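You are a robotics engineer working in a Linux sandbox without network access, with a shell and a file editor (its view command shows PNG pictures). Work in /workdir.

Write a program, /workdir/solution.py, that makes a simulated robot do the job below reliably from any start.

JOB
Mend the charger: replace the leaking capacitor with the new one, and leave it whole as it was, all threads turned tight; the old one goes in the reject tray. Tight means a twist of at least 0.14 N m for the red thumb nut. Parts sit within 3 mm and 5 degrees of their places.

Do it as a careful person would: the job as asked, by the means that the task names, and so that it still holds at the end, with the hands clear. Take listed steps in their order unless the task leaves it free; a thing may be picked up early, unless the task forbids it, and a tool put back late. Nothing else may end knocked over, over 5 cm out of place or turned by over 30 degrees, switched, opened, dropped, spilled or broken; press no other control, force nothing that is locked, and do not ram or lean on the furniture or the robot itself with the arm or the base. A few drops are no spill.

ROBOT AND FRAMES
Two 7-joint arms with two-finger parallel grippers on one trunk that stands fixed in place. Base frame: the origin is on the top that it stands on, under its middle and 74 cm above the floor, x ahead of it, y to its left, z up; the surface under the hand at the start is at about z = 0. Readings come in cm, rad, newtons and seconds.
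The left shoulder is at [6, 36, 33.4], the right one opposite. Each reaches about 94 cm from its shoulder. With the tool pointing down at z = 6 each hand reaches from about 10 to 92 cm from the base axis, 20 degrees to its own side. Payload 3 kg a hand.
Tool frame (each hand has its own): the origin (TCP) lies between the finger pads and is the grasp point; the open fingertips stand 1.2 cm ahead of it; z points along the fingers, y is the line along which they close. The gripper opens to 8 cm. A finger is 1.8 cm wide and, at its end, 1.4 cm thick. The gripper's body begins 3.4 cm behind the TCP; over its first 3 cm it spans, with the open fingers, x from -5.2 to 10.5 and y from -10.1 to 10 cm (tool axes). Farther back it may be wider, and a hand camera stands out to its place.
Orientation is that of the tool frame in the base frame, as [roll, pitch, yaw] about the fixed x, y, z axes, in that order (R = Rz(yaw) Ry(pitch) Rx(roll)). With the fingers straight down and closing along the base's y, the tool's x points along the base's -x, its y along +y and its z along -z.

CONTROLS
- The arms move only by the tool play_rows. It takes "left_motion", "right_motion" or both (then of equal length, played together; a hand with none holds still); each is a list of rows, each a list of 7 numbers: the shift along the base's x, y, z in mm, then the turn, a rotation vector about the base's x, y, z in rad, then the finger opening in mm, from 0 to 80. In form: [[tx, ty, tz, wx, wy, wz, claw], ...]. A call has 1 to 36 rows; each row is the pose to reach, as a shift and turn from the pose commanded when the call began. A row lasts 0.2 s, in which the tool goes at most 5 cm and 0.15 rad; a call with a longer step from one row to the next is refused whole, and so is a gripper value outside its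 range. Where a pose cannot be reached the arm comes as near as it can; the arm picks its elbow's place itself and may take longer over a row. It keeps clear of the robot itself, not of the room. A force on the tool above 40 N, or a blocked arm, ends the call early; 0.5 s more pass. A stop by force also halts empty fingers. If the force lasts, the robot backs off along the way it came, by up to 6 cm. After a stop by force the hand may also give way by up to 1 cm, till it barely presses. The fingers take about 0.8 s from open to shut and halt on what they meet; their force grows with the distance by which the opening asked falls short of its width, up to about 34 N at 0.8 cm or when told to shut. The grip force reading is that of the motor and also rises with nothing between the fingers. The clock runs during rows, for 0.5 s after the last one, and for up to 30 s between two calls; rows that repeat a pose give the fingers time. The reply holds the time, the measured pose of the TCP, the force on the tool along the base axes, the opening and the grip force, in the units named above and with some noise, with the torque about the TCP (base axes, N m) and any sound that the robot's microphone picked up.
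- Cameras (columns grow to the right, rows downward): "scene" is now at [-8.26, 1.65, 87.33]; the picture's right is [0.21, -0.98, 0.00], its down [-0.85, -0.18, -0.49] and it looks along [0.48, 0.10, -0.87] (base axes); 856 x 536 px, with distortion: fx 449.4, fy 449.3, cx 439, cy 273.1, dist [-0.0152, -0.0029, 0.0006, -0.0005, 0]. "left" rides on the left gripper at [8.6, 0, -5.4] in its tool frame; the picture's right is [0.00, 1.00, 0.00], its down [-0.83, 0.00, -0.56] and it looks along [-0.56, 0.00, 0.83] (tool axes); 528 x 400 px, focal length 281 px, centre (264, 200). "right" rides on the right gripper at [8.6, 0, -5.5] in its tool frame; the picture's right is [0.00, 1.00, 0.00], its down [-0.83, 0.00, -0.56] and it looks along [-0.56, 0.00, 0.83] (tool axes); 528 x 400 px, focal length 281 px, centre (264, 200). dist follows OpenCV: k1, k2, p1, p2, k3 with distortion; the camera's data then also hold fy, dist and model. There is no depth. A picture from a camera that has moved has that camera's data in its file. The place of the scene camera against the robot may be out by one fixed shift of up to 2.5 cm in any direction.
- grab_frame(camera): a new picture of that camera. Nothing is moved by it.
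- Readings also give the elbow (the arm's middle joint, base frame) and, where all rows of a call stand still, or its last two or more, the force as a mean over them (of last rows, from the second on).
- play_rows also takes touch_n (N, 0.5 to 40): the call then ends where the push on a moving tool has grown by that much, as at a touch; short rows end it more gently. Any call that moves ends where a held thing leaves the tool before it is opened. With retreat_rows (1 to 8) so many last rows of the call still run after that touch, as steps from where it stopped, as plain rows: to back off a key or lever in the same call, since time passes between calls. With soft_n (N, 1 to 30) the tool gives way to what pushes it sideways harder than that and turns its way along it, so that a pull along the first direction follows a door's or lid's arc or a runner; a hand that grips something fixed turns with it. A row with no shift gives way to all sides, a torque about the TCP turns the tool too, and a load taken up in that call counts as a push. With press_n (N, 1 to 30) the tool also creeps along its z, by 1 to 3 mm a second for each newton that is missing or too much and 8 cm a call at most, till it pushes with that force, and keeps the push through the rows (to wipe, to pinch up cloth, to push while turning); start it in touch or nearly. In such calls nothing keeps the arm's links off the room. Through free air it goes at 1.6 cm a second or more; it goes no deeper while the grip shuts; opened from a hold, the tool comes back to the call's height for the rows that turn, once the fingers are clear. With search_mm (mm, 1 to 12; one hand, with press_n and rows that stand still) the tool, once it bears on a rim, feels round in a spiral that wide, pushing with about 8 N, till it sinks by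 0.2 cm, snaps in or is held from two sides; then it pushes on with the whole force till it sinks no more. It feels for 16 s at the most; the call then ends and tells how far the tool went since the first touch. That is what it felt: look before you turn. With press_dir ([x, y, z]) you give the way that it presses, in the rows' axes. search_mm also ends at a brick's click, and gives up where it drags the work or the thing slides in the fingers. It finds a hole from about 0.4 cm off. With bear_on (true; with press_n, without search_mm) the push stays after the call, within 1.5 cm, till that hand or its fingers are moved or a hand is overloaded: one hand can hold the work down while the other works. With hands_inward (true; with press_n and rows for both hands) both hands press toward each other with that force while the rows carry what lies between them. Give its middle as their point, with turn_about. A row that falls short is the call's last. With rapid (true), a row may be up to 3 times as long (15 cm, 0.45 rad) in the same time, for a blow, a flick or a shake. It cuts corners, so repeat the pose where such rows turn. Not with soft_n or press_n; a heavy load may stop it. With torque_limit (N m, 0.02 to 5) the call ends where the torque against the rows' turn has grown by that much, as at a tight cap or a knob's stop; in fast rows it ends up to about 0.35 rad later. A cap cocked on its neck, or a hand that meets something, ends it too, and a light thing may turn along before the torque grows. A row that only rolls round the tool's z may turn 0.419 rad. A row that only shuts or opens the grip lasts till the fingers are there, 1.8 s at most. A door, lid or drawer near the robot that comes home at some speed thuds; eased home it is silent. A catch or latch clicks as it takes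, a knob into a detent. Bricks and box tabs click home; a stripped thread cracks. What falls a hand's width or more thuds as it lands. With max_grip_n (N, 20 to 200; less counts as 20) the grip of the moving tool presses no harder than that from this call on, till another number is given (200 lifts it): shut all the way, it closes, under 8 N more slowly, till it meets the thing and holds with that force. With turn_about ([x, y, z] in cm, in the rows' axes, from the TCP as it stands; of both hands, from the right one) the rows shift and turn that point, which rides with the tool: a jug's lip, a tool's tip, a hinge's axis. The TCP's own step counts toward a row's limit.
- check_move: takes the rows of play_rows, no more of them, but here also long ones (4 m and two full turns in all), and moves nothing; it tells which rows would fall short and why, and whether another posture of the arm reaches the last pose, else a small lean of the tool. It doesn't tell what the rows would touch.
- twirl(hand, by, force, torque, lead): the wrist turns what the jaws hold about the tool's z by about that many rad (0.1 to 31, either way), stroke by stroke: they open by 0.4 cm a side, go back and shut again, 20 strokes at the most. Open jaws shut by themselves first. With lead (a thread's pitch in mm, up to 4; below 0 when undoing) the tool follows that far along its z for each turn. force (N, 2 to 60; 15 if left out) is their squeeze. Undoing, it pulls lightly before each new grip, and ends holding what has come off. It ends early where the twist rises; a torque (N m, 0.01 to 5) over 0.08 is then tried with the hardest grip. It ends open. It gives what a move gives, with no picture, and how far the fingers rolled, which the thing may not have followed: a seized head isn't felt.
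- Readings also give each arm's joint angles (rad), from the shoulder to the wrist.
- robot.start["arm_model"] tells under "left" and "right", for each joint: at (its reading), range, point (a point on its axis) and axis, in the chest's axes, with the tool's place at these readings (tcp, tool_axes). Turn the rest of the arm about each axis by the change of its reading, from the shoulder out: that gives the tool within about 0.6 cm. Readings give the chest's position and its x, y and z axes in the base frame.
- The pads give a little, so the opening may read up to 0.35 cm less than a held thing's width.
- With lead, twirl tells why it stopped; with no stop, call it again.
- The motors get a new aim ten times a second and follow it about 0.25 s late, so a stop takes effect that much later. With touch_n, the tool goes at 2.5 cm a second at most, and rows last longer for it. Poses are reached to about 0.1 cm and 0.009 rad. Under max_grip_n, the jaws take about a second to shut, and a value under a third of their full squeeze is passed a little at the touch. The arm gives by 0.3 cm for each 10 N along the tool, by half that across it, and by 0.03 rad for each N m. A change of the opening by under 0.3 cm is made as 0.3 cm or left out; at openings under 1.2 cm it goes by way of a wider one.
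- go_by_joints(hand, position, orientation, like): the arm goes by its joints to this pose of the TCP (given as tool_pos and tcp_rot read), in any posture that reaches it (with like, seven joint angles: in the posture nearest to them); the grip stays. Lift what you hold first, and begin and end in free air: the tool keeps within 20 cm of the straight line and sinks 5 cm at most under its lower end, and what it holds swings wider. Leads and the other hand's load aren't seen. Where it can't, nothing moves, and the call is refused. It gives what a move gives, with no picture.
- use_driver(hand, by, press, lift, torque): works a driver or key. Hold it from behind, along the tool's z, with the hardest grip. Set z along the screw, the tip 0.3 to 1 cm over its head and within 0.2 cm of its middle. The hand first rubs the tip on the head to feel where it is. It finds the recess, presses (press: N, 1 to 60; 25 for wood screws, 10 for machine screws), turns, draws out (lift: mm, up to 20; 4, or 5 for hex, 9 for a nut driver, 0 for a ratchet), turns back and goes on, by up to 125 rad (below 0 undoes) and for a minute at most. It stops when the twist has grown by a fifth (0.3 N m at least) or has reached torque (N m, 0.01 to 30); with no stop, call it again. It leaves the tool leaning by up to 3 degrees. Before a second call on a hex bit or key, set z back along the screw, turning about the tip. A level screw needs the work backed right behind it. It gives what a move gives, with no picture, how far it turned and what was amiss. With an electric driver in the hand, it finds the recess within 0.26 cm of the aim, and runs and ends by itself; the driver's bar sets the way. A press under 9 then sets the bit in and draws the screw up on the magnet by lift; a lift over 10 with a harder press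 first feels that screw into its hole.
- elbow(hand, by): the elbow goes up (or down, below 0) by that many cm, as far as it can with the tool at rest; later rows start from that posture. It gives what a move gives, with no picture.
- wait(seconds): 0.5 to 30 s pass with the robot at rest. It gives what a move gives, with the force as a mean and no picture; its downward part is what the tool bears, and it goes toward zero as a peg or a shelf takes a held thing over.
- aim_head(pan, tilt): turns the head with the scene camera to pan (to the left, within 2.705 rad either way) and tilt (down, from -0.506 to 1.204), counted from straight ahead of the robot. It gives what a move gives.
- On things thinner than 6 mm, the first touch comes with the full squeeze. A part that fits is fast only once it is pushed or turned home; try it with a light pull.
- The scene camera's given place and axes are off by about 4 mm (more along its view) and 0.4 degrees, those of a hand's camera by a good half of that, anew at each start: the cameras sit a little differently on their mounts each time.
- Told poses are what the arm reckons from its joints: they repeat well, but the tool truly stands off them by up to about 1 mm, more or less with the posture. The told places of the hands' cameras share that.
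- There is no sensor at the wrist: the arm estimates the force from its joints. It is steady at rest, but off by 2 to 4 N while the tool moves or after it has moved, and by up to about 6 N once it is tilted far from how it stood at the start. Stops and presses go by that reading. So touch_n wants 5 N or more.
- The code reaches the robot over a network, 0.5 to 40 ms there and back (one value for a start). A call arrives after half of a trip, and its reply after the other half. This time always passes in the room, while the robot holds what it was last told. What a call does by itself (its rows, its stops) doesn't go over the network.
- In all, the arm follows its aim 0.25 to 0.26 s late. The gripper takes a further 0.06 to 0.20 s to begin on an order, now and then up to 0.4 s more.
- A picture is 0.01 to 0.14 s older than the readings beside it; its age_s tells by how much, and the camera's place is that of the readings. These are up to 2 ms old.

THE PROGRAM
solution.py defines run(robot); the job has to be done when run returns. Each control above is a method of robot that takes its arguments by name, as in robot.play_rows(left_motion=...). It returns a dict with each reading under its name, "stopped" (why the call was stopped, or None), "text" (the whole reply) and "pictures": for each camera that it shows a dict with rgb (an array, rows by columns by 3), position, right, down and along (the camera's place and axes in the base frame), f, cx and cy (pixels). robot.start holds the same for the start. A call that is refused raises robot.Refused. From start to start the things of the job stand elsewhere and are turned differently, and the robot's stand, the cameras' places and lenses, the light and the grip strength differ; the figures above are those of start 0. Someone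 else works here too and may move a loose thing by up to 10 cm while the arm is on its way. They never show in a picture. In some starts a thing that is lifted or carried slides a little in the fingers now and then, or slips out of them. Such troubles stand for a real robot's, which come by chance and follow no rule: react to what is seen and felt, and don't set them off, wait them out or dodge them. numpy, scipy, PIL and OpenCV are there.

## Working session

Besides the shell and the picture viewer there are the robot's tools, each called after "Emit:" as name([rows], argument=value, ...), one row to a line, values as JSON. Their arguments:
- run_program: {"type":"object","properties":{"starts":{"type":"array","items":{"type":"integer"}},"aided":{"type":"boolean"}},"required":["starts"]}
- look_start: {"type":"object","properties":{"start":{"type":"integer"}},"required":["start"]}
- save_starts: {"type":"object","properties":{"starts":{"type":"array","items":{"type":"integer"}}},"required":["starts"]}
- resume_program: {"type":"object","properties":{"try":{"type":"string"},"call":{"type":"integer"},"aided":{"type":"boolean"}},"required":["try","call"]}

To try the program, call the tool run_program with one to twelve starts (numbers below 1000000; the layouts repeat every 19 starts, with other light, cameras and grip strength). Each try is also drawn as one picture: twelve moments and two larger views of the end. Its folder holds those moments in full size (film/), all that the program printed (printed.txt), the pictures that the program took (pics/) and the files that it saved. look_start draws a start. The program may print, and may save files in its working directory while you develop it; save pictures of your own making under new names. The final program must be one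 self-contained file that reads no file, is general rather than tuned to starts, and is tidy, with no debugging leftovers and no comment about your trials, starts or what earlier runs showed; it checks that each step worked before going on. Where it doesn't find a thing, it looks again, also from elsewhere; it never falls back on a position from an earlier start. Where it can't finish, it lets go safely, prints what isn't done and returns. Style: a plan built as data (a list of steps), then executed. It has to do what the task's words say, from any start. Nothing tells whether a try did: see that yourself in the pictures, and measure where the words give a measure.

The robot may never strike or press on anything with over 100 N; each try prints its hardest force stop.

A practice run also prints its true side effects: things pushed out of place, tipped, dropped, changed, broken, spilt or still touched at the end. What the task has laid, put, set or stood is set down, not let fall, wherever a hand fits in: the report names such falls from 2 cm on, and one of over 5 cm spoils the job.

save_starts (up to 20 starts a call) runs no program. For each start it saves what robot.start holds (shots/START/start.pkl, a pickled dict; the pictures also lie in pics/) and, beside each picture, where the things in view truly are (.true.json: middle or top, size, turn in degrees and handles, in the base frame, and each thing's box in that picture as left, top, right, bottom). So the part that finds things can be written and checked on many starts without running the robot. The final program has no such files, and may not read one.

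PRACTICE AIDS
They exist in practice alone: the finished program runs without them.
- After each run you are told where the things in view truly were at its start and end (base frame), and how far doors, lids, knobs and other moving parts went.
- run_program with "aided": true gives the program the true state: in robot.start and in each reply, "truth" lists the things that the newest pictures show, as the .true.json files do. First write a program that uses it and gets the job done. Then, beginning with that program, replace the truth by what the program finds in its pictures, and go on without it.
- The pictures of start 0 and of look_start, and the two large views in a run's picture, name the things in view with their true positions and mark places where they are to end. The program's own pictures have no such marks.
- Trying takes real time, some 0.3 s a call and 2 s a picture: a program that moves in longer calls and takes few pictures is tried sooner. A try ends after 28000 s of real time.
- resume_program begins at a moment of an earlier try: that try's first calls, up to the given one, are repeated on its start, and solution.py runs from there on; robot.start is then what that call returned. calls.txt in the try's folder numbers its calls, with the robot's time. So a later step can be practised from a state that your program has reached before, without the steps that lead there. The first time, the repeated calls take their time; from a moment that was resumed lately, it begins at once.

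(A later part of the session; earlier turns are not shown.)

```bash
cd /workdir; sed -n 1,300p src/f_work.py
```

```text
# ---------------------------------------------------------------- the work

def camera_at(x, y, z, yaw, tilt=0.0):
    """The tool pose that brings the camera to a place, looking ahead along the yaw."""
    return level(x, y, z, yaw) @ turn(y=tilt) @ FLIP @ shift(-8.6, 0, 5.45)


AHEAD = deg(90)     # the right hand's handiest yaw
LOOKOUTS = [camera_at(x, y, z, deg(yaw), deg(tilt)) for x, y, z, yaw, tilt in (
    (26, -6, 40, 90, 25), (30, 17, 35, 90, 5), (38, 12, 35, 180, 10),
    (36, -10, 35, 180, 10), (34, 26, 33, 150, 10), (16, 12, 36, 30, 15), (40, 0, 38, 90, 20))]
SIDES = (0, 60, -60, 30, -30, 90, -90, 120, -120)
CALIBRATION = ((225, 8, 23.5), (180, 7, 26), (135, 9, 23.5), (45, 7, 26), (5, 8, 23.5), (90, 11, 23.5))
HAND_OVER = level(38, 0, 28, -AHEAD) @ turn(y=deg(-45)) @ FLIP
TURN_OVER = level(36, 0, 35, -AHEAD) @ turn(y=deg(-67.5)) @ FLIP
MOUNTED = (0.3, 0.3, 0.3, 0.005, 0.005, 0.005)
MEASURED = (0.08, 0.08, 0.05, 0, 0, 0.005)
AS_GRIPPED = (0.04, 0.2, 1.0, 0.01, 0.01, 0.01)
PASSED_OVER = (0.3, 0.2, 1.0, 0.01, 0.01, 0.01)
SWAYING = (0.5, 0.2, 1.0, 0.01, 0.15, 0.01)
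IN_HAND = {NUT: (NUT.patches, AS_GRIPPED), SLEEVE: (SLEEVE_IN_SHADE, AS_GRIPPED), NEW_CAPACITOR: (BARREL, PASSED_OVER)}
TOUCH = 7.0         # N
LEAD = 0.8          # mm a turn
THREAD = 0.5        # how far a nut rises till it leaves its thread
SNUG = 0.2          # N m at which the running down of a nut ends
TIGHT = 0.2         # N m that a nut has to bear: 0.14, and a margin for the wrist's coarse reading
ENTRY = {NEW_CAPACITOR: SOCKET_TOP + 0.7, BOARD: STUD_TOP, SLEEVE: STUD_TOP, GUARD: STUD_TOP - 1.45, NUT: STUD_TOP}


class Mender:
    """The steps of the job."""

    def __init__(self, robot):
        station = Station(robot)
        self.left = Arm(station, "left", RESTING, berth=24, front=deg(-15), way_out=[0, deg(65), deg(130)], stretch=14)
        self.right = Arm(station, "right", TRAVEL, berth=17, front=deg(35), way_out=[deg(20), deg(-35)], stretch=0)
        self.bench = Bench()

    # ------------------------------------------------------------ looking

    def call_on(self, arm):
        """Get one arm ready for work, with the other at rest."""
        (self.left if arm is self.right else self.right).retire()
        arm.wake()

    def can_reach(self, arm, pose):
        self.call_on(arm)
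        return arm.can_reach(pose)

    def look(self, arm):
        """A view beyond what the hand holds."""
        return arm.look().ignoring(arm.load.solids if arm.load else [])

    def look_from(self, arm, pose):
        self.call_on(arm)
        arm.fly(pose)
        view = self.look(arm)
        self.bench.note(view)
        return view

    def views_of(self, spot, back, *arms):
        """Views of a spot from several sides, steep ones first, taken as they are asked for."""
        tall = grown(self.bench.relief(), -12)
        for arm, slant, angle in itertools.product(arms or (self.right, self.left), (0, 15, 30), SIDES):
            yaw = deg(angle) + (AHEAD if arm is self.right else 0.0)
            pose = level(*spot[:2], 0, yaw) @ turn(y=-deg(slant)) @ camera_at(-back, 0, TRAVEL + 5.5, 0)
            pose = at_height(pose, TRAVEL)
            if not awkwardness(arm, pose, arm.gap, tall) and self.can_reach(arm, pose):
                yield self.look_from(arm, pose)

    def lookouts(self, thing):
        """Views for a search, first of the place where a thing was lost and then of the whole bench."""
        if thing.last_seen is not None:
            yield from itertools.islice(self.views_of(place_of(thing.last_seen), 8.0), 3)
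        yield from (self.look_from(self.right, pose) for pose in LOOKOUTS if self.can_reach(self.right, pose))

    def search(self, thing):
        """Look for a thing whose place is not known, going close to whatever may be it; return the last view."""
        examined = []
        for lookout in self.lookouts(thing):
            for sighting in self.bench.sightings(thing, [lookout]):
                spot = middle_of(thing.kind, sighting.pose)
                if sighting.support > 0.4 and all(math.dist(spot[:2], other[:2]) > 3 for other in examined):
                    examined.append(spot)
                    view = self.examine(thing, spot, lookout)
                    if view:
                        return view
        raise Astray(f"the {thing.name} is nowhere to be seen")

    def examine(self, thing, spot, lookout):
        """Measure from two sides how a thing lies at a spot; return the last view if it is truly there."""
        earlier = []
        for view in itertools.chain(itertools.islice(self.views_of(spot, 5.0 + radius_of(thing.kind)), 3), [lookout]):
            for other in earlier:
                fits = self.bench.sightings(thing, [other, view], near=spot) if other.arm is view.arm else []
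                if fits and fits[0].support > 0.55:
                    thing.is_found_at(fits[0].pose)
                    return view
            earlier.append(view)
        return None

    def find(self, thing):
        """Measure from close by where a thing lies, searching for it if it has gone; return the last view."""
        if thing.offset is not None:
            for view in itertools.islice(self.views_of(thing.middle, 3.0 + radius_of(thing.kind)), 2):
                if self.bench.follow(thing, view):
                    return view
            thing.lose()
        return self.search(thing)

    def confirm(self, thing, view):
        """The pose in which a view shows a thing that should not have moved since it was found."""
        fits = self.bench.fits(thing, [thing.pose], [view], ON_BENCH, reaches=(20, 10, 5, 2))
        if not fits or fits[0].support < 0.3 or np.greater(apart(thing.pose, fits[0].pose), (1.0, 0.35)).any():
            raise Trouble(f"the {thing.name} is not where it was")
        return fits[0].pose

    def gauge(self, part):
        """Measure how a part sits in the right hand, where it may have slid; return the view beyond it."""
        view, (patches, usual) = self.right.look(), IN_HAND.get(part.kind, (part.kind.patches, SWAYING))

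        def best_fit(pose, slack):
            return max((fit(patches, raised(pose, -slid), [view], slack, self.right.pose, reaches=(14, 8, 4, 2))
                        for slid in (0, 0.7, 1.4, -0.5)), key=lambda found: found.support)

        plain, swayed = best_fit(part.pose, usual), best_fit(part.pose, SWAYING)
        if part.kind is NUT:
            inverted = best_fit(part.pose @ NUT.rests[-1], usual)
            if inverted.merit > plain.merit and inverted.support > 0.4:
                part.rides_on(self.right, inverted.pose)
                raise Trouble(f"the {part.name} is upside down")
        found = swayed if swayed.support > plain.support + 0.2 else plain
        if found.support < 0.4:
            raise Trouble(f"the {part.name} was not seen in the fingers")
        part.rides_on(self.right, found.pose)
        return view.ignoring(part.solids)

    def gauge_blades(self, part):
        """Measure with the left camera how the blades of a held capacitor stand."""
        view = self.left.look()
        poses = [part.pose @ turn(z=deg(roll)) for roll in range(0, 180, 15)]
        ends = [fit(BLADE_END, pose, [view], (0.3, 0.3, 0.3, 0.02, 0.02, 2.0)) for pose in poses]
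        tips = [fit(BLADE_TIPS, end.pose, [view], (0.1, 0.1, 0.1, 0, 0, 2.0), reaches=(4, 3, 3, 2)) for end in ends]
        found = max(tips, key=lambda found: found.support)
        if found.support < 0.55:
            raise Trouble(f"the blades of the {part.name} were not seen")
        part.rides_on(part.carrier, found.pose)

    # ------------------------------------------------------------ picking and placing

    def hover(self, arm, tool, part):
        """Fly to a place over a tool pose from which the hand can feel its way down."""
        depth = dips(self.bench.relief(without=part), hand_points(tool, arm.opening)).max()
        arm.fly(raised(tool, np.clip(TRAVEL - tool[2, 3], 4.0, 4.0 + depth)))

    def close_on(self, arm, part, tool, width):
        """Bring the open fingers round a part and shut them on it."""
        if arm.move(tool @ shift(z=-0.3), stride=0.6, touch=TOUCH + 2):
            raise Trouble(f"the fingers met something on their way to the {part.name}")
        arm.settle(tool)
        if not -0.3 < arm.grip(width - SQUEEZE) - width < 0.8:
            arm.grip(width + PLAY)
            raise Trouble(f"the fingers missed the {part.name}")

    def take(self, arm, part):
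        """Note that a part is in the fingers, which square it and centre it between them."""
        hold = inverse(arm.pose) @ part.pose
        closing = hold[1, :3]
        face = unit(closing * [1, 1, 0] if part.kind.is_round and abs(closing[2]) < 0.7 else closing.round())
        hold = turn(*np.cross(hold[:3, :3] @ face, [0, 1, 0])) @ hold
        part.carrier, part.offset, arm.load = arm, shift(y=-middle_of(part.kind, hold)[1]) @ hold, part

    def release(self, part, carrier):
        """Let go of a part, which then rides on the carrier, and draw the hand back."""
        arm = part.carrier
        part.rides_on(carrier, part.pose)
        arm.load = None
        arm.grip(arm.opening + SQUEEZE + PLAY)
        arm.move(arm.pose @ shift(z=-3.0), stride=1.5)

    def choose_grasp(self, part, detour):
        """The handiest grasp of a loose part; detour is the cost of one that only serves to move it.

        The height map errs on the high side, so a tighter grasp is allowed each time that none was found.
        """
        kind, relief = part.kind, self.bench.relief(without=part)
        own = piled_up(np.zeros_like(relief), part.solids)
        grasps = [Grasp(arm, tool, width, FIT if fits and arm is self.right else MOVE)
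                  for tool, width, fits in all_grasps(kind, part.pose) for arm in (self.right, self.left)]
        if is_passed_over(kind, part.pose):
            grasps += [Grasp(self.left, proper_grasp(kind, pose), pinches_of(kind, pose)[0].width, PASS)
                       for pose in (part.pose, part.pose @ turn(z=math.pi))]

        def cost(arm, tool, width, use):
            total = 3 * (awkwardness(arm, tool, width, relief) + dips(own, carry(tool, HAND_BODY)).sum())
            total += part.misgiving(tool)
            if use is MOVE:
                tilt = 0.0 if is_lying(kind.rests[0]) else least_tilt(inverse(tool) @ part.pose)
                total += detour + 15 * tilt + 2 * tilt_of(tool @ FLIP) + math.dist(tool[:2, 3], part.middle[:2])
            return total

        ranking = sorted(((cost(*grasp), grasp) for grasp in grasps),
                         key=lambda pair: (pair[0] // 5, pair[1].arm is self.left, pair[0]))
        for price, grasp in ranking[:80]:
            if price < 150 * min(1 + part.refusals, 4) and self.can_reach(grasp.arm, grasp.tool):
                return grasp
        part.refusals += 1
        raise Astray(f"neither hand can get at the {part.name}")

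    def pick_up(self, part, detour=10):
        """Lift a loose part, after a last look that it is still there; tell what the grasp is good for."""
        self.bench.follow_round(part, self.find(part))
        if self.bench.is_on_its_seat(part):
            part.carrier, part.offset = self.bench.charger, part.seat
            raise Trouble(f"the {part.name} has dropped onto its stud")
        arm, tool, width, use = self.choose_grasp(part, detour)
        part.missed.append(tool)
        arm.grip(width + PLAY)
        self.hover(arm, tool, part)
        pose = self.confirm(part, arm.look())
        tool, part.offset = pose @ inverse(part.pose) @ tool, pose
        self.close_on(arm, part, tool, width)
        part.missed.clear()
        self.take(arm, part)
        self.lift(part)
        return use

    def lift(self, part):
        """Raise a held part straight up, feeling its way as long as it may be on the studs.

        A nut is unscrewed as it rises, or the mouth of its thread would hold it back.
        """
        arm, charger = part.carrier, self.bench.charger
        rise = STUD_TOP + 0.5 - part.pose[2, 3]
        if part.kind in (OLD_CAPACITOR, NEW_CAPACITOR):
            arm.move(raised(arm.pose, 1.5), stride=0.4)
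        elif 0 < rise < 6 and math.dist(part.middle[:2], charger.pose[:2, 3]) < 8:
            room = np.clip(arm.roll_at(arm.pose) + ROLL, 0, 0.9)
            twist, stride = (-room, 0.1) if part.kind is NUT else (0.0, 0.4)
            if arm.move(raised(arm.pose, rise) @ turn(z=twist), stride=stride, touch=2 * TOUCH):
                self.release(part, charger)
                part.offset = part.seat
                raise Trouble(f"the {part.name} is stuck")
        arm.move(raised(arm.pose, 2.0))

    def lower(self, part, target, onto=None):
        """Bring a held part down on what lies under the target pose; it may have slid in the fingers."""
        arm = part.carrier
        goal = target @ inverse(part.offset)
        self.hover(arm, goal, part)
        if onto:
            self.confirm(onto, self.look(arm))
        if arm.move(raised(goal, 2.0), stride=0.6, touch=TOUCH + 2):
            raise Trouble(f"something lies where the {part.name} was to go")
        if not arm.move(raised(goal, -1.3), stride=0.15, touch=TOUCH):
            raise Trouble(f"the {part.name} met nothing to stand on")

    def free_places(self, part, rest):
        """Level frames from which a part that rests so can be fetched, each with its cost, the cheapest first.

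        For want of room on the mat, the board goes on the guard.
        """
        kind, charger, guard = part.kind, self.bench.charger, self.bench.parts["guard"]
        for_hand, for_part = self.bench.room_for(part)
        arm, yaw = (self.left, 0.0) if is_passed_over(kind, rest) else (self.right, AHEAD)
        tool, area = proper_grasp(kind, rest), footprint(kind, rest)
        hand = hand_points(tool, kind.width + PLAY)
        near = place_of(charger.pose @ shift(-12, 8) if part.parking is None else part.parking)
        free = (for_part == 0) & (GRID[..., 0] > 11) & (GRID[..., 0] < charger.pose[0, 3] + 11)
        spots = np.pad(GRID[::2, ::2][free[::2, ::2]], ((0, 0), (0, 1)))
        cramped = sum(np.maximum(room - np.linalg.norm(spots[:, :2] - centre, axis=1), 0)
                      for centre, room in (((0, 0), 19), (arm.shoulder[:2], NEAREST + 2.5)))
        places = []
        for angle in np.radians(range(-90, 91, 15)):
            costs = 0.3 * abs(angle) + 0.15 * cramped + 0.03 * np.linalg.norm(spots - near, axis=1) + sum(
                crowding(relief, spots[:, None] + carry(turn(z=yaw + angle), points))
                for relief, points in ((for_hand, hand), (for_part, area)))
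            places += [(cost, level(*spot, yaw + angle)) for cost, spot in zip(costs, spots) if cost < 60]
        if kind is BOARD and guard.is_loose and max(tilt_of(rest), tilt_of(guard.pose)) < deg(3):
            on_guard = raised(guard.pose, length_of(GUARD))
            places.append((1.5 + crowding(for_hand, carry(on_guard, hand)), on_guard))
        return cheapest_first(sorted(places, key=lambda pair: pair[0]), lambda place: 1.5 * arm.strain(place @ tool))

    def choose_place(self, part, pose, rest):
        """The best place where a held part can be let go in this pose."""
        arm, relief, tool = part.carrier, grown(self.bench.relief(), -1), pose @ inverse(part.offset)

        def toll(place):
            goal = place @ tool
            known_bad = part.misgiving(goal) + 25 * sum(math.dist(place[:2, 3], spot) < 2 for spot in part.shunned)
            return 2 * arm.strain(goal) + awkwardness(arm, goal, arm.opening + SQUEEZE, relief) + known_bad

        for _, place in itertools.islice(cheapest_first(self.free_places(part, rest), toll), 60):
            if self.can_reach(arm, place @ tool):
                part.missed.append(place @ tool)
                return place
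        raise Trouble(f"there is no room for the {part.name}")
```

```bash
cd /workdir; sed -n 300,600p src/f_work.py
```

```text
    def set_down(self, part):
        """Put a held part on a free place, upright if it will stand, and see how it has come to rest."""
        arm, (pose, rest) = part.carrier, landing(part.kind, part.offset)
        place = self.choose_place(part, pose, rest)
        self.lower(part, place @ pose, onto=self.bench.parts["guard"] if place[2, 3] > 1 else None)
        self.release(part, None)
        part.offset, part.missed = place @ rest, []
        if not self.bench.follow(part, arm.look()):
            self.find(part)

    def get_hold_of(self, part):
        """Get a part into either hand, from wherever it is."""
        if part.carrier is self.bench.charger:
            self.detach(part)
        elif part.carrier is None:
            self.pick_up(part)

    def fetch(self, part):
        """Get a loose part into the right hand, held as it is needed for fitting."""
        for detour in (10, 40, 40, 40):
            use = self.pick_up(part, detour)
            if use is MOVE:
                part.shunned.append(part.middle[:2])
            if use is PASS:
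                self.pass_over(part)
            if use is FIT or (use is PASS and part.kind.is_round):
                return
            self.set_down(part)
        raise Trouble(f"the {part.name} cannot be taken the right way")

    def pass_over(self, part):
        """Give a part that the left hand holds crosswise or upside down to the right hand, top first."""
        left, right = self.left, self.right
        left.fly(HAND_OVER if part.kind.is_round else TURN_OVER)
        if part.kind is NEW_CAPACITOR:
            self.gauge_blades(part)
        along = -part.pose[:3, 2]
        across = unit(np.cross(along, left.pose[:3, 2]))
        facing = part.pose @ shift(z=length_of(part.kind) - 0.35)
        facing[:3, :3] = np.array([np.cross(across, along), across, along]).T
        skew = yaw_of(FLIP @ inverse(facing) @ part.pose)
        rolls = np.radians(range(-35, 36, 5) if part.kind is NEW_CAPACITOR else [0])
        misfits = np.abs(np.abs(wrap(skew + rolls, math.pi)) - SKEW) + np.abs(rolls) / 2
        grasp = facing @ turn(z=rolls[misfits.argmin()])
        right.grip(part.kind.width + PLAY)
        right.move(grasp @ shift(z=-10), grasp @ shift(z=-3))
        self.close_on(right, part, grasp, part.kind.width)
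        self.take(right, part)
        left.load = None
        left.grip(left.gap + PLAY)
        left.move(left.pose @ shift(1.0, 0, -1.5), stride=1.0)
        if part.kind is NEW_CAPACITOR:
            self.gauge_blades(part)
        self.part_hands()
        self.call_on(right)

    def part_hands(self):
        """Draw the empty hand away if the two have met."""
        if apart(self.left.pose, self.right.pose)[0] < 8:
            arm, way = (self.left, shift(4.0, 0, -4.0)) if self.right.load else (self.right, shift(z=-10.0))
            arm.move(arm.pose @ way, stride=1.5)

    def recover(self):
        """Free the hands after a trouble, and note a part that has left the fingers."""
        for arm in (self.right, self.left):
            if arm.has_lost_load():
                arm.load.lose()
                arm.load = None
            if arm.load is None and arm.opening < arm.gap - 0.3:
                arm.grip(min(arm.gap + PLAY, 8.0))
            if arm.pose[2, 3] < TRAVEL - 1 and arm.load:
                self.lift(arm.load)
        self.part_hands()

    def give_up(self):
        """Put down whatever is in the hands, and take them away."""
        self.recover()
        for arm in (self.right, self.left):
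            if arm.load:
                self.set_down(arm.load)
        self.stand_back()

    # ------------------------------------------------------------ steps

    def survey(self):
        """Find the charger, the tray and the new capacitor, and see where the mat is bare."""
        views = [self.look_from(self.right, lookout) for lookout in LOOKOUTS[:4]]
        for thing in (self.bench.charger, self.bench.tray, self.bench.parts["new capacitor"]):
            fits = (found for view in views for found in self.bench.sightings(thing, [view]))
            thing.offset = next((found.pose for found in fits if found.support > 0.5), None)
            if thing.offset is None:
                self.search(thing)

    def calibrate_right(self):
        """Learn how the right camera sits on its mount, by viewing the charger from all round."""
        charger = self.bench.charger
        if charger.offset is None:
            self.search(charger)
        x, y, _ = place_of(charger.pose)
        poses = [level(x, y, 0, deg(yaw)) @ camera_at(-back, 0, z, 0) for yaw, back, z in CALIBRATION]
        views = [self.look_from(self.right, pose) for pose in poses if not self.right.strain(pose)]
        patches = shape_of(charger, self.bench.riders(charger))
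        found = fit(patches, charger.pose, views, ON_BENCH, mount_slack=MOUNTED, reaches=(20, 10, 5, 3, 2))
        if found.support < 0.7:
            charger.offset = None
            raise Trouble("the views of the charger do not agree")
        charger.offset, self.right.mount = found.pose, found.mount

    def calibrate_left(self):
        """Learn the same of the left camera, by viewing the charger where the right one has found it."""
        charger = self.bench.charger
        self.find(charger)
        offered = (view for back in (10.0, 14.0, 6.0) for view in self.views_of(charger.middle, back, self.left))
        views = list(itertools.islice(offered, 3))
        patches = shape_of(charger, self.bench.riders(charger))
        found = views and fit(patches, charger.pose, views, MEASURED, mount_slack=MOUNTED, reaches=(20, 10, 5, 3, 2))
        if not found or found.support < 0.55:
            raise Trouble("the left camera does not see the charger")
        self.left.mount = found.mount

    def share_out_the_mat(self):
        """Keep places free for the parts that will have to be put down; the board takes what is left."""
        self.call_on(self.right)
        for name in ("guard", "new capacitor", "first nut", "second nut", "first sleeve", "second sleeve"):
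            part = self.bench.parts[name]
            rest = part.kind.rests[0]
            poses = (place @ rest for cost, place in self.free_places(part, rest) if cost < 15)
            part.parking = next((pose for pose in itertools.islice(poses, 30)
                                 if is_lying(pose) or self.right.can_reach(proper_grasp(part.kind, pose))), None)

    def unscrew(self, part, grasp):
        """Turn a nut till it comes off its thread or will turn no more, and keep hold of it."""
        arm = self.right
        for _ in range(6):
            reply = arm.twirl(-31, lead=-LEAD)
            if reply["stopped"]:
                part.offset = raised(part.seat, THREAD)
                if "still held" not in reply["text"]:
                    arm.grip(part.kind.width + PLAY)
                    self.close_on(arm, part, raised(grasp, THREAD), part.kind.width)
                return
            arm.settle(at_height(grasp, min(arm.pose[2, 3], grasp[2, 3] + THREAD)))
        raise Trouble(f"the {part.name} does not come off")

    def detach(self, part):
        """Take a part off the charger."""
        arm, charger = self.right, self.bench.charger
        self.find(charger)
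        grasp = part.pose @ shift(z=part.kind.grip) @ FLIP
        arm.grip(part.kind.width + PLAY)
        arm.fly(at_height(grasp, STUD_TOP + 3))
        self.check_charger(arm.look())
        self.close_on(arm, part, grasp, part.kind.width)
        if part.kind is NUT:
            self.unscrew(part, grasp)
        self.take(arm, part)
        self.lift(part)
        arm.fly(at_height(grasp, TRAVEL))

    def check_charger(self, view):
        charger = self.bench.charger
        if apart(charger.pose, self.confirm(charger, view))[0] > 0.5:
            raise Trouble("the charger has moved")

    def take_off(self, name):
        """Take a part off the charger and put it on the mat; a small one that has gone astray can wait."""
        part = self.bench.parts[name]
        try:
            self.get_hold_of(part)
        except Astray as trouble:
            if part.carrier is not None or not part.kind.is_round:
                raise
            print(f"For now {trouble}.")
        else:
            self.set_down(part)

    def gather(self):
        """Fetch from the bare charger, or from wherever else, the parts that went astray."""
        for part in self.bench.parts.values():
            if part.kind in (NUT, SLEEVE) and not (part.is_loose and lowest(part.kind, part.pose) < 0.5):
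                self.get_hold_of(part)
                self.set_down(part)

    def is_tray_filled(self):
        """Whether something shows in the tray."""
        view = self.find(self.bench.tray)
        mouth = view.cover([carry(self.bench.tray.pose, box(5.0, 4.0, (2.8, 2.8)))]) & ~view.hidden
        return (mouth & ~view.mask("red") & ~view.mask("orange")).sum() > 0.035 * mouth.sum()

    def place_in_tray(self, part):
        """The pose in which a held capacitor lies on the floor of the tray, or leans on it ready to lie down."""
        arm, tray, relief = part.carrier, self.bench.tray, self.bench.relief()
        yaws = sorted(np.arange(4) * math.pi / 2 + yaw_of(tray.pose), key=lambda yaw: abs(wrap(yaw - AHEAD)))
        poses = [grounded(part.kind, lean @ part.offset) for lean in LEANS]
        poses = [shift(*-pose[:2, 3] - 1.5 * unit(pose[:2, 2])) @ pose for pose in poses if abs(pose[2, 2]) < 0.95]
        targets = [level(*tray.pose[:2, 3], 0.5, yaw) @ pose for yaw in yaws for pose in poses[:4]]
        for target in sorted(targets, key=lambda target: awkwardness(
                arm, target @ inverse(part.offset), arm.opening + SQUEEZE, relief)):
            if self.can_reach(arm, target @ inverse(part.offset)):
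                return target
        raise Trouble("the hand does not get to the tray")

    def discard(self, name):
        """Pull the old capacitor and lay it in the tray."""
        part, tray = self.bench.parts[name], self.bench.tray
        if self.is_tray_filled() and part.carrier is None:
            return
        self.get_hold_of(part)
        self.lower(part, self.place_in_tray(part), onto=tray)
        self.release(part, None)
        part.lose()
        if not self.is_tray_filled():
            raise Trouble(f"the {name} is not in the tray")

    def line_up(self, part):
        """Bring a part just over its studs or its socket, and tell the tool pose that seats it."""
        arm, charger = self.right, self.bench.charger
        if part.carrier is not None:
            self.get_hold_of(part)
            self.set_down(part)
        self.find(charger)
        self.fetch(part)
        spin = yaw_of(FLIP @ part.offset)
        part.offset = part.offset @ turn(z=(wrap(spin, part.kind.period) if part.kind.period else 0.0) - spin)
        seat = charger.pose @ part.seat
        arm.fly(at_height(seat, STUD_TOP + 2.0) @ inverse(part.offset))
        self.check_charger(self.gauge(part))
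        over = at_height(seat, ENTRY[part.kind] + 0.4) @ inverse(part.offset)
        if arm.move(raised(over, 0.3), stride=0.6, touch=TOUCH + 2):
            raise Trouble(f"the {part.name} met something on its way down")
        arm.settle(over)
        return seat @ inverse(part.offset)

    def slide_home(self, part, goal):
        """Lower a part till it bears, and tell how far it then stands over its seat."""
        if not self.right.move(raised(goal, -1.0), stride=0.15, touch=TOUCH + 3):
            raise Trouble(f"the {part.name} met no seat")
        return part.pose[2, 3] - part.seat[2, 3]

    def thread_on(self, part, proud):
        """Slide a part down the studs till it stands no more than so much over its seat."""
        goal = self.line_up(part)
        if self.slide_home(part, goal) > proud:
            self.right.stand(press_n=8, search_mm=3)
            if self.slide_home(part, at_height(self.right.pose, goal[2, 3])) > proud:
                raise Trouble(f"the {part.name} does not go down")

    def leave_fitted(self, part):
        self.release(part, self.bench.charger)
        part.offset, part.parking = part.seat, None

    def put_back(self, name):
        """Put a part onto the studs."""
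        part = self.bench.parts[name]
        self.thread_on(part, proud=0.3)
        self.leave_fitted(part)

    def plug_in(self, name):
        """Push the new capacitor into the socket till it snaps in."""
        part, arm = self.bench.parts[name], self.right
        self.slide_home(part, self.line_up(part))
        if not any("snap" in arm.stand(press_n=force, search_mm=3)["text"] for force in (20, 28)):
            raise Trouble(f"the {name} does not snap into the socket")
        self.leave_fitted(part)

    def screw_on(self, name):
        """Put a nut on its stud, run it down and turn it tight."""
        part, arm, charger = self.bench.parts[name], self.right, self.bench.charger
        self.thread_on(part, proud=0.8)
        seated = charger.pose @ part.seat @ shift(z=part.kind.grip) @ FLIP
        height = part.pose[2, 3] + part.kind.grip - 0.1
        part.carrier, part.offset, part.parking, arm.load = charger, part.seat, None, None
        arm.grip(part.kind.width + PLAY)
        rolled = 0.0
        for _ in range(7):
            arm.settle(at_height(seated, max(height, seated[2, 3])))
            reply = arm.twirl(31, lead=LEAD, torque=SNUG)
            rolled, height = rolled + abs(reply["fingers rolled"]), arm.pose[2, 3]
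            if "twist" in reply["text"] and rolled > 25:
                arm.settle(seated)
                if arm.wring() >= TIGHT:
                    arm.move(raised(arm.pose, 3.0))
                    return
        raise Trouble(f"the {name} does not get tight")

    def stand_back(self):
        """Take both hands away."""
        for arm in (self.right, self.left):
            arm.retire()
```

```bash
cd /workdir; ls runs | tail -30; for s in 225 228 229; do echo == $s; cat runs/071_start$s/printed.txt; wc -l runs/071_start$s/calls.txt; ls runs/071_start$s | head -20; done; cat dev/hook.py; cat dev/nut.py; cat dev/state.py; cat dev/res.py; cat build.sh
```

```text
068_start207
068_start208
068_start209
068_start210
068_start211
069_start201
070_start212
070_start213
070_start214
070_start215
070_start216
070_start217
070_start218
070_start219
070_start220
070_start221
070_start222
070_start223
071_start224
071_start225
071_start226
071_start227
071_start228
071_start229
071_start230
071_start231
071_start232
071_start233
071_start234
071_start235
== 225
While trying to measure the left camera's mount: the left camera does not see the charger.
While trying to measure the left camera's mount: the left camera does not see the charger.
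While trying to measure the left camera's mount: the left camera does not see the charger.
While trying to measure the left camera's mount: the left camera does not see the charger.
While trying to measure the left camera's mount: the left camera does not see the charger.
While trying to measure the left camera's mount: the left camera does not see the charger.
While trying to measure the left camera's mount: the left camera does not see the charger.
While trying to measure the left camera's mount: the left camera does not see the charger.
Not done: measure the left camera's mount; choose where to put the parts down; undo the first thumb nut; undo the second thumb nut; lift off the guard; lift off the first sleeve; lift off the second sleeve; lift off the board; put the leaking capacitor in the reject tray; gather what has gone astray; plug in the new capacitor; put the board back; put the second sleeve back; put the first sleeve back; put the guard back; turn the second thumb nut tight; turn the first thumb nut tight; take the hands away.
73 runs/071_start225/calls.txt
calls.txt
film
film.png
pics
printed.txt
solution.py
== 228
While trying to plug in the new capacitor: the new capacitor is not where it was.
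While trying to plug in the new capacitor: the new capacitor slipped out of the fingers.
While trying to plug in the new capacitor: the blades of the new capacitor were not seen.
While trying to plug in the new capacitor: something lies where the new capacitor was to go.
While trying to plug in the new capacitor: something lies where the new capacitor was to go.
While trying to plug in the new capacitor: something lies where the new capacitor was to go.
While trying to plug in the new capacitor: something lies where the new capacitor was to go.
While trying to plug in the new capacitor: something lies where the new capacitor was to go.
Not done: plug in the new capacitor; put the board back; put the second sleeve back; put the first sleeve back; put the guard back; turn the second thumb nut tight; turn the first thumb nut tight; take the hands away.
While trying to let go: something lies where the new capacitor was to go.
While trying to let go: something lies where the new capacitor was to go.
While trying to let go: something lies where the new capacitor was to go.
While trying to let go: something lies where the new capacitor was to go.
While trying to let go: something lies where the new capacitor was to go.
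While trying to let go: something lies where the new capacitor was to go.
While trying to let go: something lies where the new capacitor was to go.
While trying to let go: something lies where the new capacitor was to go.
507 runs/071_start228/calls.txt
calls.txt
film
film.png
pics
printed.txt
solution.py
== 229
While trying to undo the first thumb nut: the first nut slipped out of the fingers.
While trying to put the second sleeve back: the second sleeve does not go down.
While trying to turn the second thumb nut tight: the second nut slipped out of the fingers.
While trying to turn the second thumb nut tight: the fingers met something on their way to the second nut.
While trying to turn the second thumb nut tight: the fingers met something on their way to the second nut.
While trying to turn the second thumb nut tight: the fingers met something on their way to the second nut.
While trying to turn the second thumb nut tight: the fingers met something on their way to the second nut.
While trying to turn the second thumb nut tight: the fingers met something on their way to the second nut.
While trying to turn the second thumb nut tight: the fingers met something on their way to the second nut.
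While trying to turn the second thumb nut tight: the fingers met something on their way to the second nut.
Not done: turn the second thumb nut tight; turn the first thumb nut tight; take the hands away.
644 runs/071_start229/calls.txt
calls.txt
film
film.png
pics
printed.txt
solution.py

# ---- dev hook
import pickle as _pk, time as _time, sys as _sys, traceback as _tb, base64 as _b64
np.set_printoptions(precision=2, suppress=True, linewidth=170)
_N=[0]; _CALLS=[0]; _T={}
NAMES={'charger':'charger','reject tray':'reject tray','old capacitor':'leaking capacitor','new capacitor':'new capacitor','board':'regulator board','guard':'slotted guard','first sleeve':'spacer sleeve','second sleeve':'spacer sleeve','first nut':'red thumb nut','second nut':'red thumb nut'}
def extra(r):
    std=('t:','left_','right_','chest','head pan','left joints','right joints')
    return ' | '.join(l for l in r['text'].split('\n') if l and not l.startswith(std))
_print=print
def log(*a):
    with open('log.txt','a') as f: _print('[%d %.0f]'%(_CALLS[0],_T.get('t',0)),*a,file=f)
def print(*a): log('***',*a); _print(_CALLS[0],*[str(x)[:150] for x in a])
_call=Station.call
def _dev_call(self,control,**k):
    r=_call(self,control,**k); _CALLS[0]+=1; _T['t']=self.readings['t']; _T['st']=self
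    if control not in('grab_frame','check_move'): open('joints.txt','a').write('%d %s %s\n'%(_CALLS[0],control[:5],' '.join('%s %s'%(np.round(r[h+'_tool_pos']),np.round(r[h+'_joint angles'],1)) for h in('right','left'))))
    if control=='grab_frame': _T['truth']=r.get('truth')
    elif control!='check_move' and (r.get('stopped') or 'heard' in r['text'] or control=='twirl' or 'press_n' in k or 'out of reach' in r['text']):
        h=k.get('hand') or ('left' if 'left_motion' in k else 'right')
        log('  ',control,'z%.2f'%r[h+'_tool_pos'][2],'F',r[h+'_contact_force'],'gap',r[h+'_finger_gap'],extra(r).replace('the force on the tool changed by as much as was asked','TOUCH').split('; the commanded pose')[0][:300],'T%s'%r[h+'_torque'] if control=='twirl' else '')
    return r
Station.call=_dev_call
_look=Arm.look
def _dev_look(self):
    v=_look(self); _N[0]+=1; f=_sys._getframe(1); pic=self.station.readings['pictures'][self.side]
    tag='/'.join(g.function for g in __import__('inspect').stack(0)[1:5])
    d=dict(pic={k:x for k,x in pic.items() if k!='rgb'},side=self.side,pose=self.pose,gap=self.gap,mount=self.mount.copy(),white=self.white,truth=_T.get('truth'),t=_T['t'],call=_CALLS[0],tag=tag,step=_T.get('step'),state=snap(_T['m']) if 'm' in _T else None,png=cv2.imencode('.png',pic['rgb'])[1])
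    _pk.dump(d,open('v%03d.pkl'%_N[0],'wb'))
    return v
Arm.look=_dev_look
def err(part):
    if part.offset is None: return 'unknown'
    m=carry(part.pose,[0,-3.2,5.6]) if part.kind is CHARGER else part.middle
    ts=[t for t in _T.get('truth') or [] if t['name']==NAMES[part.name] and 'centre' in t]
    s='%s yaw%.1f tilt%.1f'%(m,math.degrees(yaw_of(part.pose)),math.degrees(math.acos(np.clip(part.pose[2,2],-1,1))))
    if ts:
        t=min(ts,key=lambda t:np.linalg.norm(m-t['centre'])); s+=' err%s true %s/%s'%(m-t['centre'],t['yaw'],t['tilt'])
    return s
def after(name,say):
    f=getattr(Mender,name)
    def g(self,*a,**k):
        r=f(self,*a,**k); log('  ',name,say(self,r,*a)); return r
    setattr(Mender,name,g)
def holdof(p):
    h=FLIP@p.offset if abs(p.offset[2,2])>.5 else p.offset; return 'hold%s rot%s'%(place_of(p.offset),np.degrees(turn_of(h)).round(1))
after('find',lambda m,r,p:p.name+' '+err(p))
after('gauge',lambda m,r,p,*a:holdof(p)+' s%.2f '%_T['sup']+err(p))
after('examine',lambda m,r,p,spot,lo:'%s at %s %s '%(p.name,spot.round(),_T.get('sight'))+err(p))
_sight=Bench.sightings
def _ds(self,t,vs,near=None):
    t0=_time.process_time(); r=_sight(self,t,vs,near); _T['sight']=' '.join('s%.2f/m%.0f/t%.0f/z%.1f'%(f.support,f.merit,math.degrees(tilt_of(f.pose)),lowest(t.kind,f.pose)) for f in r[:3])+' n%d %.0fs'%(len(r),_time.process_time()-t0); return r
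Bench.sightings=_ds
after('gauge_blades',lambda m,r,p:'%s hold%s spin%.1f '%(p.carrier.side,place_of(p.offset),math.degrees(yaw_of((FLIP if p.carrier is m.right else turn(y=deg(90)))@p.offset)))+err(p))
def tooltxt(t): return '%s yaw%.0f lean%.0f'%(place_of(t).round(1),math.degrees(yaw_of(t@FLIP)),math.degrees(math.asin(-(t@FLIP)[2,0])))
after('choose_grasp',lambda m,r,p,d:'%s %s w%.1f %s awk%.1f'%(r.arm.side,r.use,r.width,tooltxt(r.tool),awkwardness(r.arm,r.tool,r.width,m.bench.relief(without=p))))
after('choose_place',lambda m,r,p,pose,rest:'%s tilt%.0f rest%.0f'%(tooltxt(r@pose@inverse(p.offset)),math.degrees(tilt_of(pose)),math.degrees(tilt_of(rest))))
after('place_in_tray',lambda m,r,p:tooltxt(r@inverse(p.offset)))
after('set_down',lambda m,r,p:'%s s%.2f '%(p.name,_T['sup'])+err(p))
after('take',lambda m,r,a,p:holdof(p)+' gap%.2f'%a.gap)
_wring=Arm.wring
def _dw(self):
    L=[]; mv=self.move
    def m2(*a,**k): mv(*a,**k); L.append('%.2f/%.2f'%(self.read('torque')[2],self.gap))
    self.move=m2
    try: r=_wring(self)
    finally: del self.move
    log('   wring %.2f'%r,' '.join(L[10:]),'idle %.2f'%np.mean([float(x.split('/')[0]) for x in L[:10]])); return r
Arm.wring=_dw
def things(m): return {'charger':m.bench.charger,'reject tray':m.bench.tray,**m.bench.parts}
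_fit=fit
def fit(*a,**k):
    r=_fit(*a,**k); _T['sup']=r.support; return r
after('confirm',lambda m,r,p,v:'%s d%s dyaw%.1f s%.2f'%(p.name,place_of(r)-place_of(p.pose),math.degrees(yaw_of(r@inverse(p.pose))),_T['sup']))
after('slide_home',lambda m,r,p,g:'%s left %.2f F%s'%(p.name,r,m.right.read('contact_force')))
def snap(m,full=False):
    nm=lambda c:None if c is None else getattr(c,'side',None) or c.name
    return dict(things={k:(nm(p.carrier),p.offset) for k,p in things(m).items()},parking={k:p.parking for k,p in things(m).items()},last={k:p.last_seen for k,p in things(m).items()},heights=np.packbits(m.bench.clear) if full else None,arms={a.side:(a.mount,a.white,a.opening,nm(a.load)) for a in(m.left,m.right)})
def set_heights(b,h): b.clear=np.unpackbits(h).reshape(b.clear.shape)>0 if h.ndim==1 else np.array([h<=z for z in LEVELS])
after('calibrate_left',lambda m,r:'s%.2f L%s R%s'%(_T['sup'],m.left.mount*[1,1,1,57,57,57],m.right.mount*[1,1,1,57,57,57]))
def restore(m,s):
    by={**things(m),'left':m.left,'right':m.right,None:None}
    for k,(c,o) in s['things'].items(): by[k].carrier,by[k].offset,by[k].parking=by[c],o,s['parking'][k]
    for k,(mo,w,op,l) in s['arms'].items(): a=by[k]; a.mount,a.white,a.opening,a.load=mo,w,op,by[l]
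    for k,x in s.get('last',{}).items(): by[k].last_seen=x
    set_heights(m.bench,s['heights'])
def resumed(robot):
    S=min(_pk.loads(__import__('zlib').decompress(_b64.b64decode(STATE))),key=lambda S:abs(S['t']-robot.start['t'])); robot.start['arm_model']=S['arm_model']; m=_T['m']=Mender(robot); restore(m,S['state']); _CALLS[0]=S['call']
    for a in(m.left,m.right):
        if a.load is None or S['lost']: a.opening,a.load=min(a.gap,8),None
    if S['lost']: p=m.bench.parts[S['lost']]; p.carrier,p.offset,p.last_seen=None,None,(m.right.pose if not m.right.is_resting() else m.left.pose)@FLIP
    return m,S
_carry_out=carry_out
def carry_out(m,step):
    _T['m']=m; i=_T['step']=PLAN.index(step) if step in PLAN else 99
    _pk.dump(dict(state=snap(m,True),call=_CALLS[0],arm_model=m.right.station.readings['arm_model']),open('s%02d.pkl'%i,'wb'))
    if i==4: log(str({n[:8]:p.parking is not None and (*place_of(p.parking)[:2].round().astype(int).tolist(),round(math.degrees(yaw_of(p.parking)))) for n,p in m.bench.parts.items()}))
    log('STEP',i,step.words,'j',m.right.read('joint angles')[[0,1,2,6]].round(1))
    return _carry_out(m,step)
def steps(m,a,b=None):
    for s in PLAN[a:b]:
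        if not carry_out(m,s): return print('gave up')
_run=run
def guarded(f,*a):
    try: f(*a)
    except Exception as e: log(_tb.format_exc()); print('CRASH',repr(e)[:200],_tb.extract_tb(e.__traceback__)[-1][1:3])
def run(robot): guarded(_run,robot)
def _n(robot):
    m=_T['m']=Mender(robot); b=m.bench; P=b.parts
    for n in ('old capacitor','first nut','second nut'): P[n].carrier=P[n].offset=None
    P['new capacitor'].carrier,P['new capacitor'].offset=b.charger,P['new capacitor'].seat
    m.right.grip(8.0)
    views=[m.look_from(m.right,l) for l in LOOKOUTS[:4]]
    for t in (b.charger,b.tray):
        t.offset=next(f.pose for v in views for f in b.sightings(t,[v]) if f.support>.5)
    m.calibrate_right(); m.calibrate_left(); m.call_on(m.right)
    v=m.look_from(m.right,LOOKOUTS[0]); T=[t for t in _T['truth'] if t['name']=='red thumb nut' and 'centre' in t]; log(T)
    T.sort(key=lambda t:t['tilt'])
    for n,t in zip(('first nut','second nut'),T): P[n].offset=shift(*t['centre'][:2],0)
    steps(m,17)
def run(robot):
    robot.start['arm_model']=min(_pk.loads(__import__('zlib').decompress(_b64.b64decode(STATE))),key=lambda S:S['t'])['arm_model']; guarded(_n,robot)
# state.py RUN:CALL:STEP[:LAST[:lost part]] ... -> dev/st.py with the states embedded (state of the last picture up to that call, or of the step's start)
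import sys,pickle,base64,zlib,glob,re
out=[]
for a in sys.argv[1:]:
    r,call,step,last,lost=(a.split(':')+['',''])[:5]; r='/workdir/runs/'+r; call=int(call)
    S=max((s for s in(pickle.load(open(f,'rb')) for f in sorted(glob.glob(r+'/s[0-9]*.pkl'))) if s['call']<=call),key=lambda s:s['call'])
    for f in sorted(glob.glob(r+'/v*.pkl')):
        d=pickle.load(open(f,'rb'))
        if S['call']<d['call']<=call: S['state']={**d['state'],'heights':S['state']['heights']}
    t=[l for l in open(r+'/calls.txt') if re.match(r'\s*%d\b'%call,l)][0]; print(a,t.strip()[:100])
    S.update(call=call,step=int(step),last=int(last) if last else None,lost=lost.replace('_',' '),t=float(re.search(r'([0-9.]+) ?s',t).group(1))); out.append(S)
open('/workdir/dev/st.py','w').write('STATE=%r\n'%base64.b64encode(zlib.compress(pickle.dumps(out))))

def _res(robot):
    m,S=resumed(robot); m.recover(); steps(m,S['step'],S['last'] and S['last']+1)
def run(robot): guarded(_res,robot)
#!/bin/bash
# build.sh -> clean solution; build.sh x.py ... -> with dev hook and extra files
cd /workdir
if [ $# = 0 ]; then cat src/*.py > solution.py; else (cat src/*.py dev/hook.py; for f in "$@"; do cat dev/$f; done) > solution.py; fi
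python3 -m py_compile solution.py
```

```bash
cd /workdir; sed -n 20,75p runs/071_start225/calls.txt | cut -c1-150; ls runs/071_start225/pics | head -50; cat dev/mont.py
```

```text
20 27.6 s play_rows
21 27.6 s grab_frame
22 27.7 s check_move
23 30.0 s play_rows
24 30.0 s grab_frame
25 30.1 s check_move
26 32.0 s play_rows
27 32.1 s grab_frame
28 32.1 s check_move
29 35.7 s play_rows
30 35.7 s grab_frame
31 35.8 s check_move
32 37.7 s play_rows
33 37.7 s grab_frame
34 37.8 s check_move
35 40.7 s play_rows
36 40.7 s grab_frame
37 43.2 s check_move
38 43.2 s check_move
39 44.4 s play_rows
40 44.4 s grab_frame
41 45.1 s check_move
42 45.2 s check_move
43 46.1 s play_rows
44 46.1 s grab_frame
45 47.0 s check_move
46 47.0 s check_move
47 48.0 s play_rows
48 48.0 s grab_frame
49 48.7 s check_move
50 48.8 s check_move
51 49.7 s play_rows
52 49.7 s grab_frame
53 50.4 s check_move
54 50.4 s check_move
55 51.4 s play_rows
56 51.4 s grab_frame
57 52.0 s check_move
58 52.1 s check_move
59 53.0 s play_rows
60 53.0 s grab_frame
61 53.8 s check_move
62 53.9 s check_move
63 54.8 s play_rows
64 54.8 s grab_frame
65 55.6 s check_move
66 55.7 s check_move
67 56.6 s play_rows
68 56.6 s grab_frame
69 57.4 s check_move
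70 61.5 s play_rows
71 62.6 s go_by_joints
72 64.9 s go_by_joints
73 65.8 s play_rows
000_left.json
000_left.png
000_right.json
000_right.png
000_scene.json
000_scene.png
011_right.json
011_right.png
014_right.json
014_right.png
018_right.json
018_right.png
021_right.json
021_right.png
025_right.json
025_right.png
029_right.json
029_right.png
032_right.json
032_right.png
036_right.json
036_right.png
039_right.json
039_right.png
043_right.json
043_right.png
047_right.json
047_right.png
052_right.json
052_right.png
056_right.json
056_right.png
060_right.json
060_right.png
065_right.json
065_right.png
069_right.json
069_right.png
073_right.json
073_right.png
078_right.json
078_right.png
import sys,cv2,numpy as np
# mont.py out cols scale rot files...
out,cols,sc,rot=sys.argv[1],int(sys.argv[2]),float(sys.argv[3]),int(sys.argv[4])
ims=[]
for f in sys.argv[5:]:
    crop=None
    if ':' in f: f,c=f.split(':'); crop=[int(x) for x in c.split(',')]
    im=cv2.imread(f)
    if crop: im=im[crop[1]:crop[3],crop[0]:crop[2]]
    if rot: im=im[::-1,::-1].copy()
    im=cv2.resize(im,None,fx=sc,fy=sc,interpolation=cv2.INTER_CUBIC if sc>1 else cv2.INTER_AREA)
    cv2.putText(im,f.split('/')[-1][:-4],(4,14),0,0.5,(0,255,255),1); ims.append(im)
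H=max(i.shape[0] for i in ims);W=max(i.shape[1] for i in ims)
ims=[cv2.copyMakeBorder(i,0,H-i.shape[0],0,W-i.shape[1],0) for i in ims]
while len(ims)%cols: ims.append(np.zeros_like(ims[0]))
cv2.imwrite(out,np.vstack([np.hstack(ims[i:i+cols]) for i in range(0,len(ims),cols)]))
```

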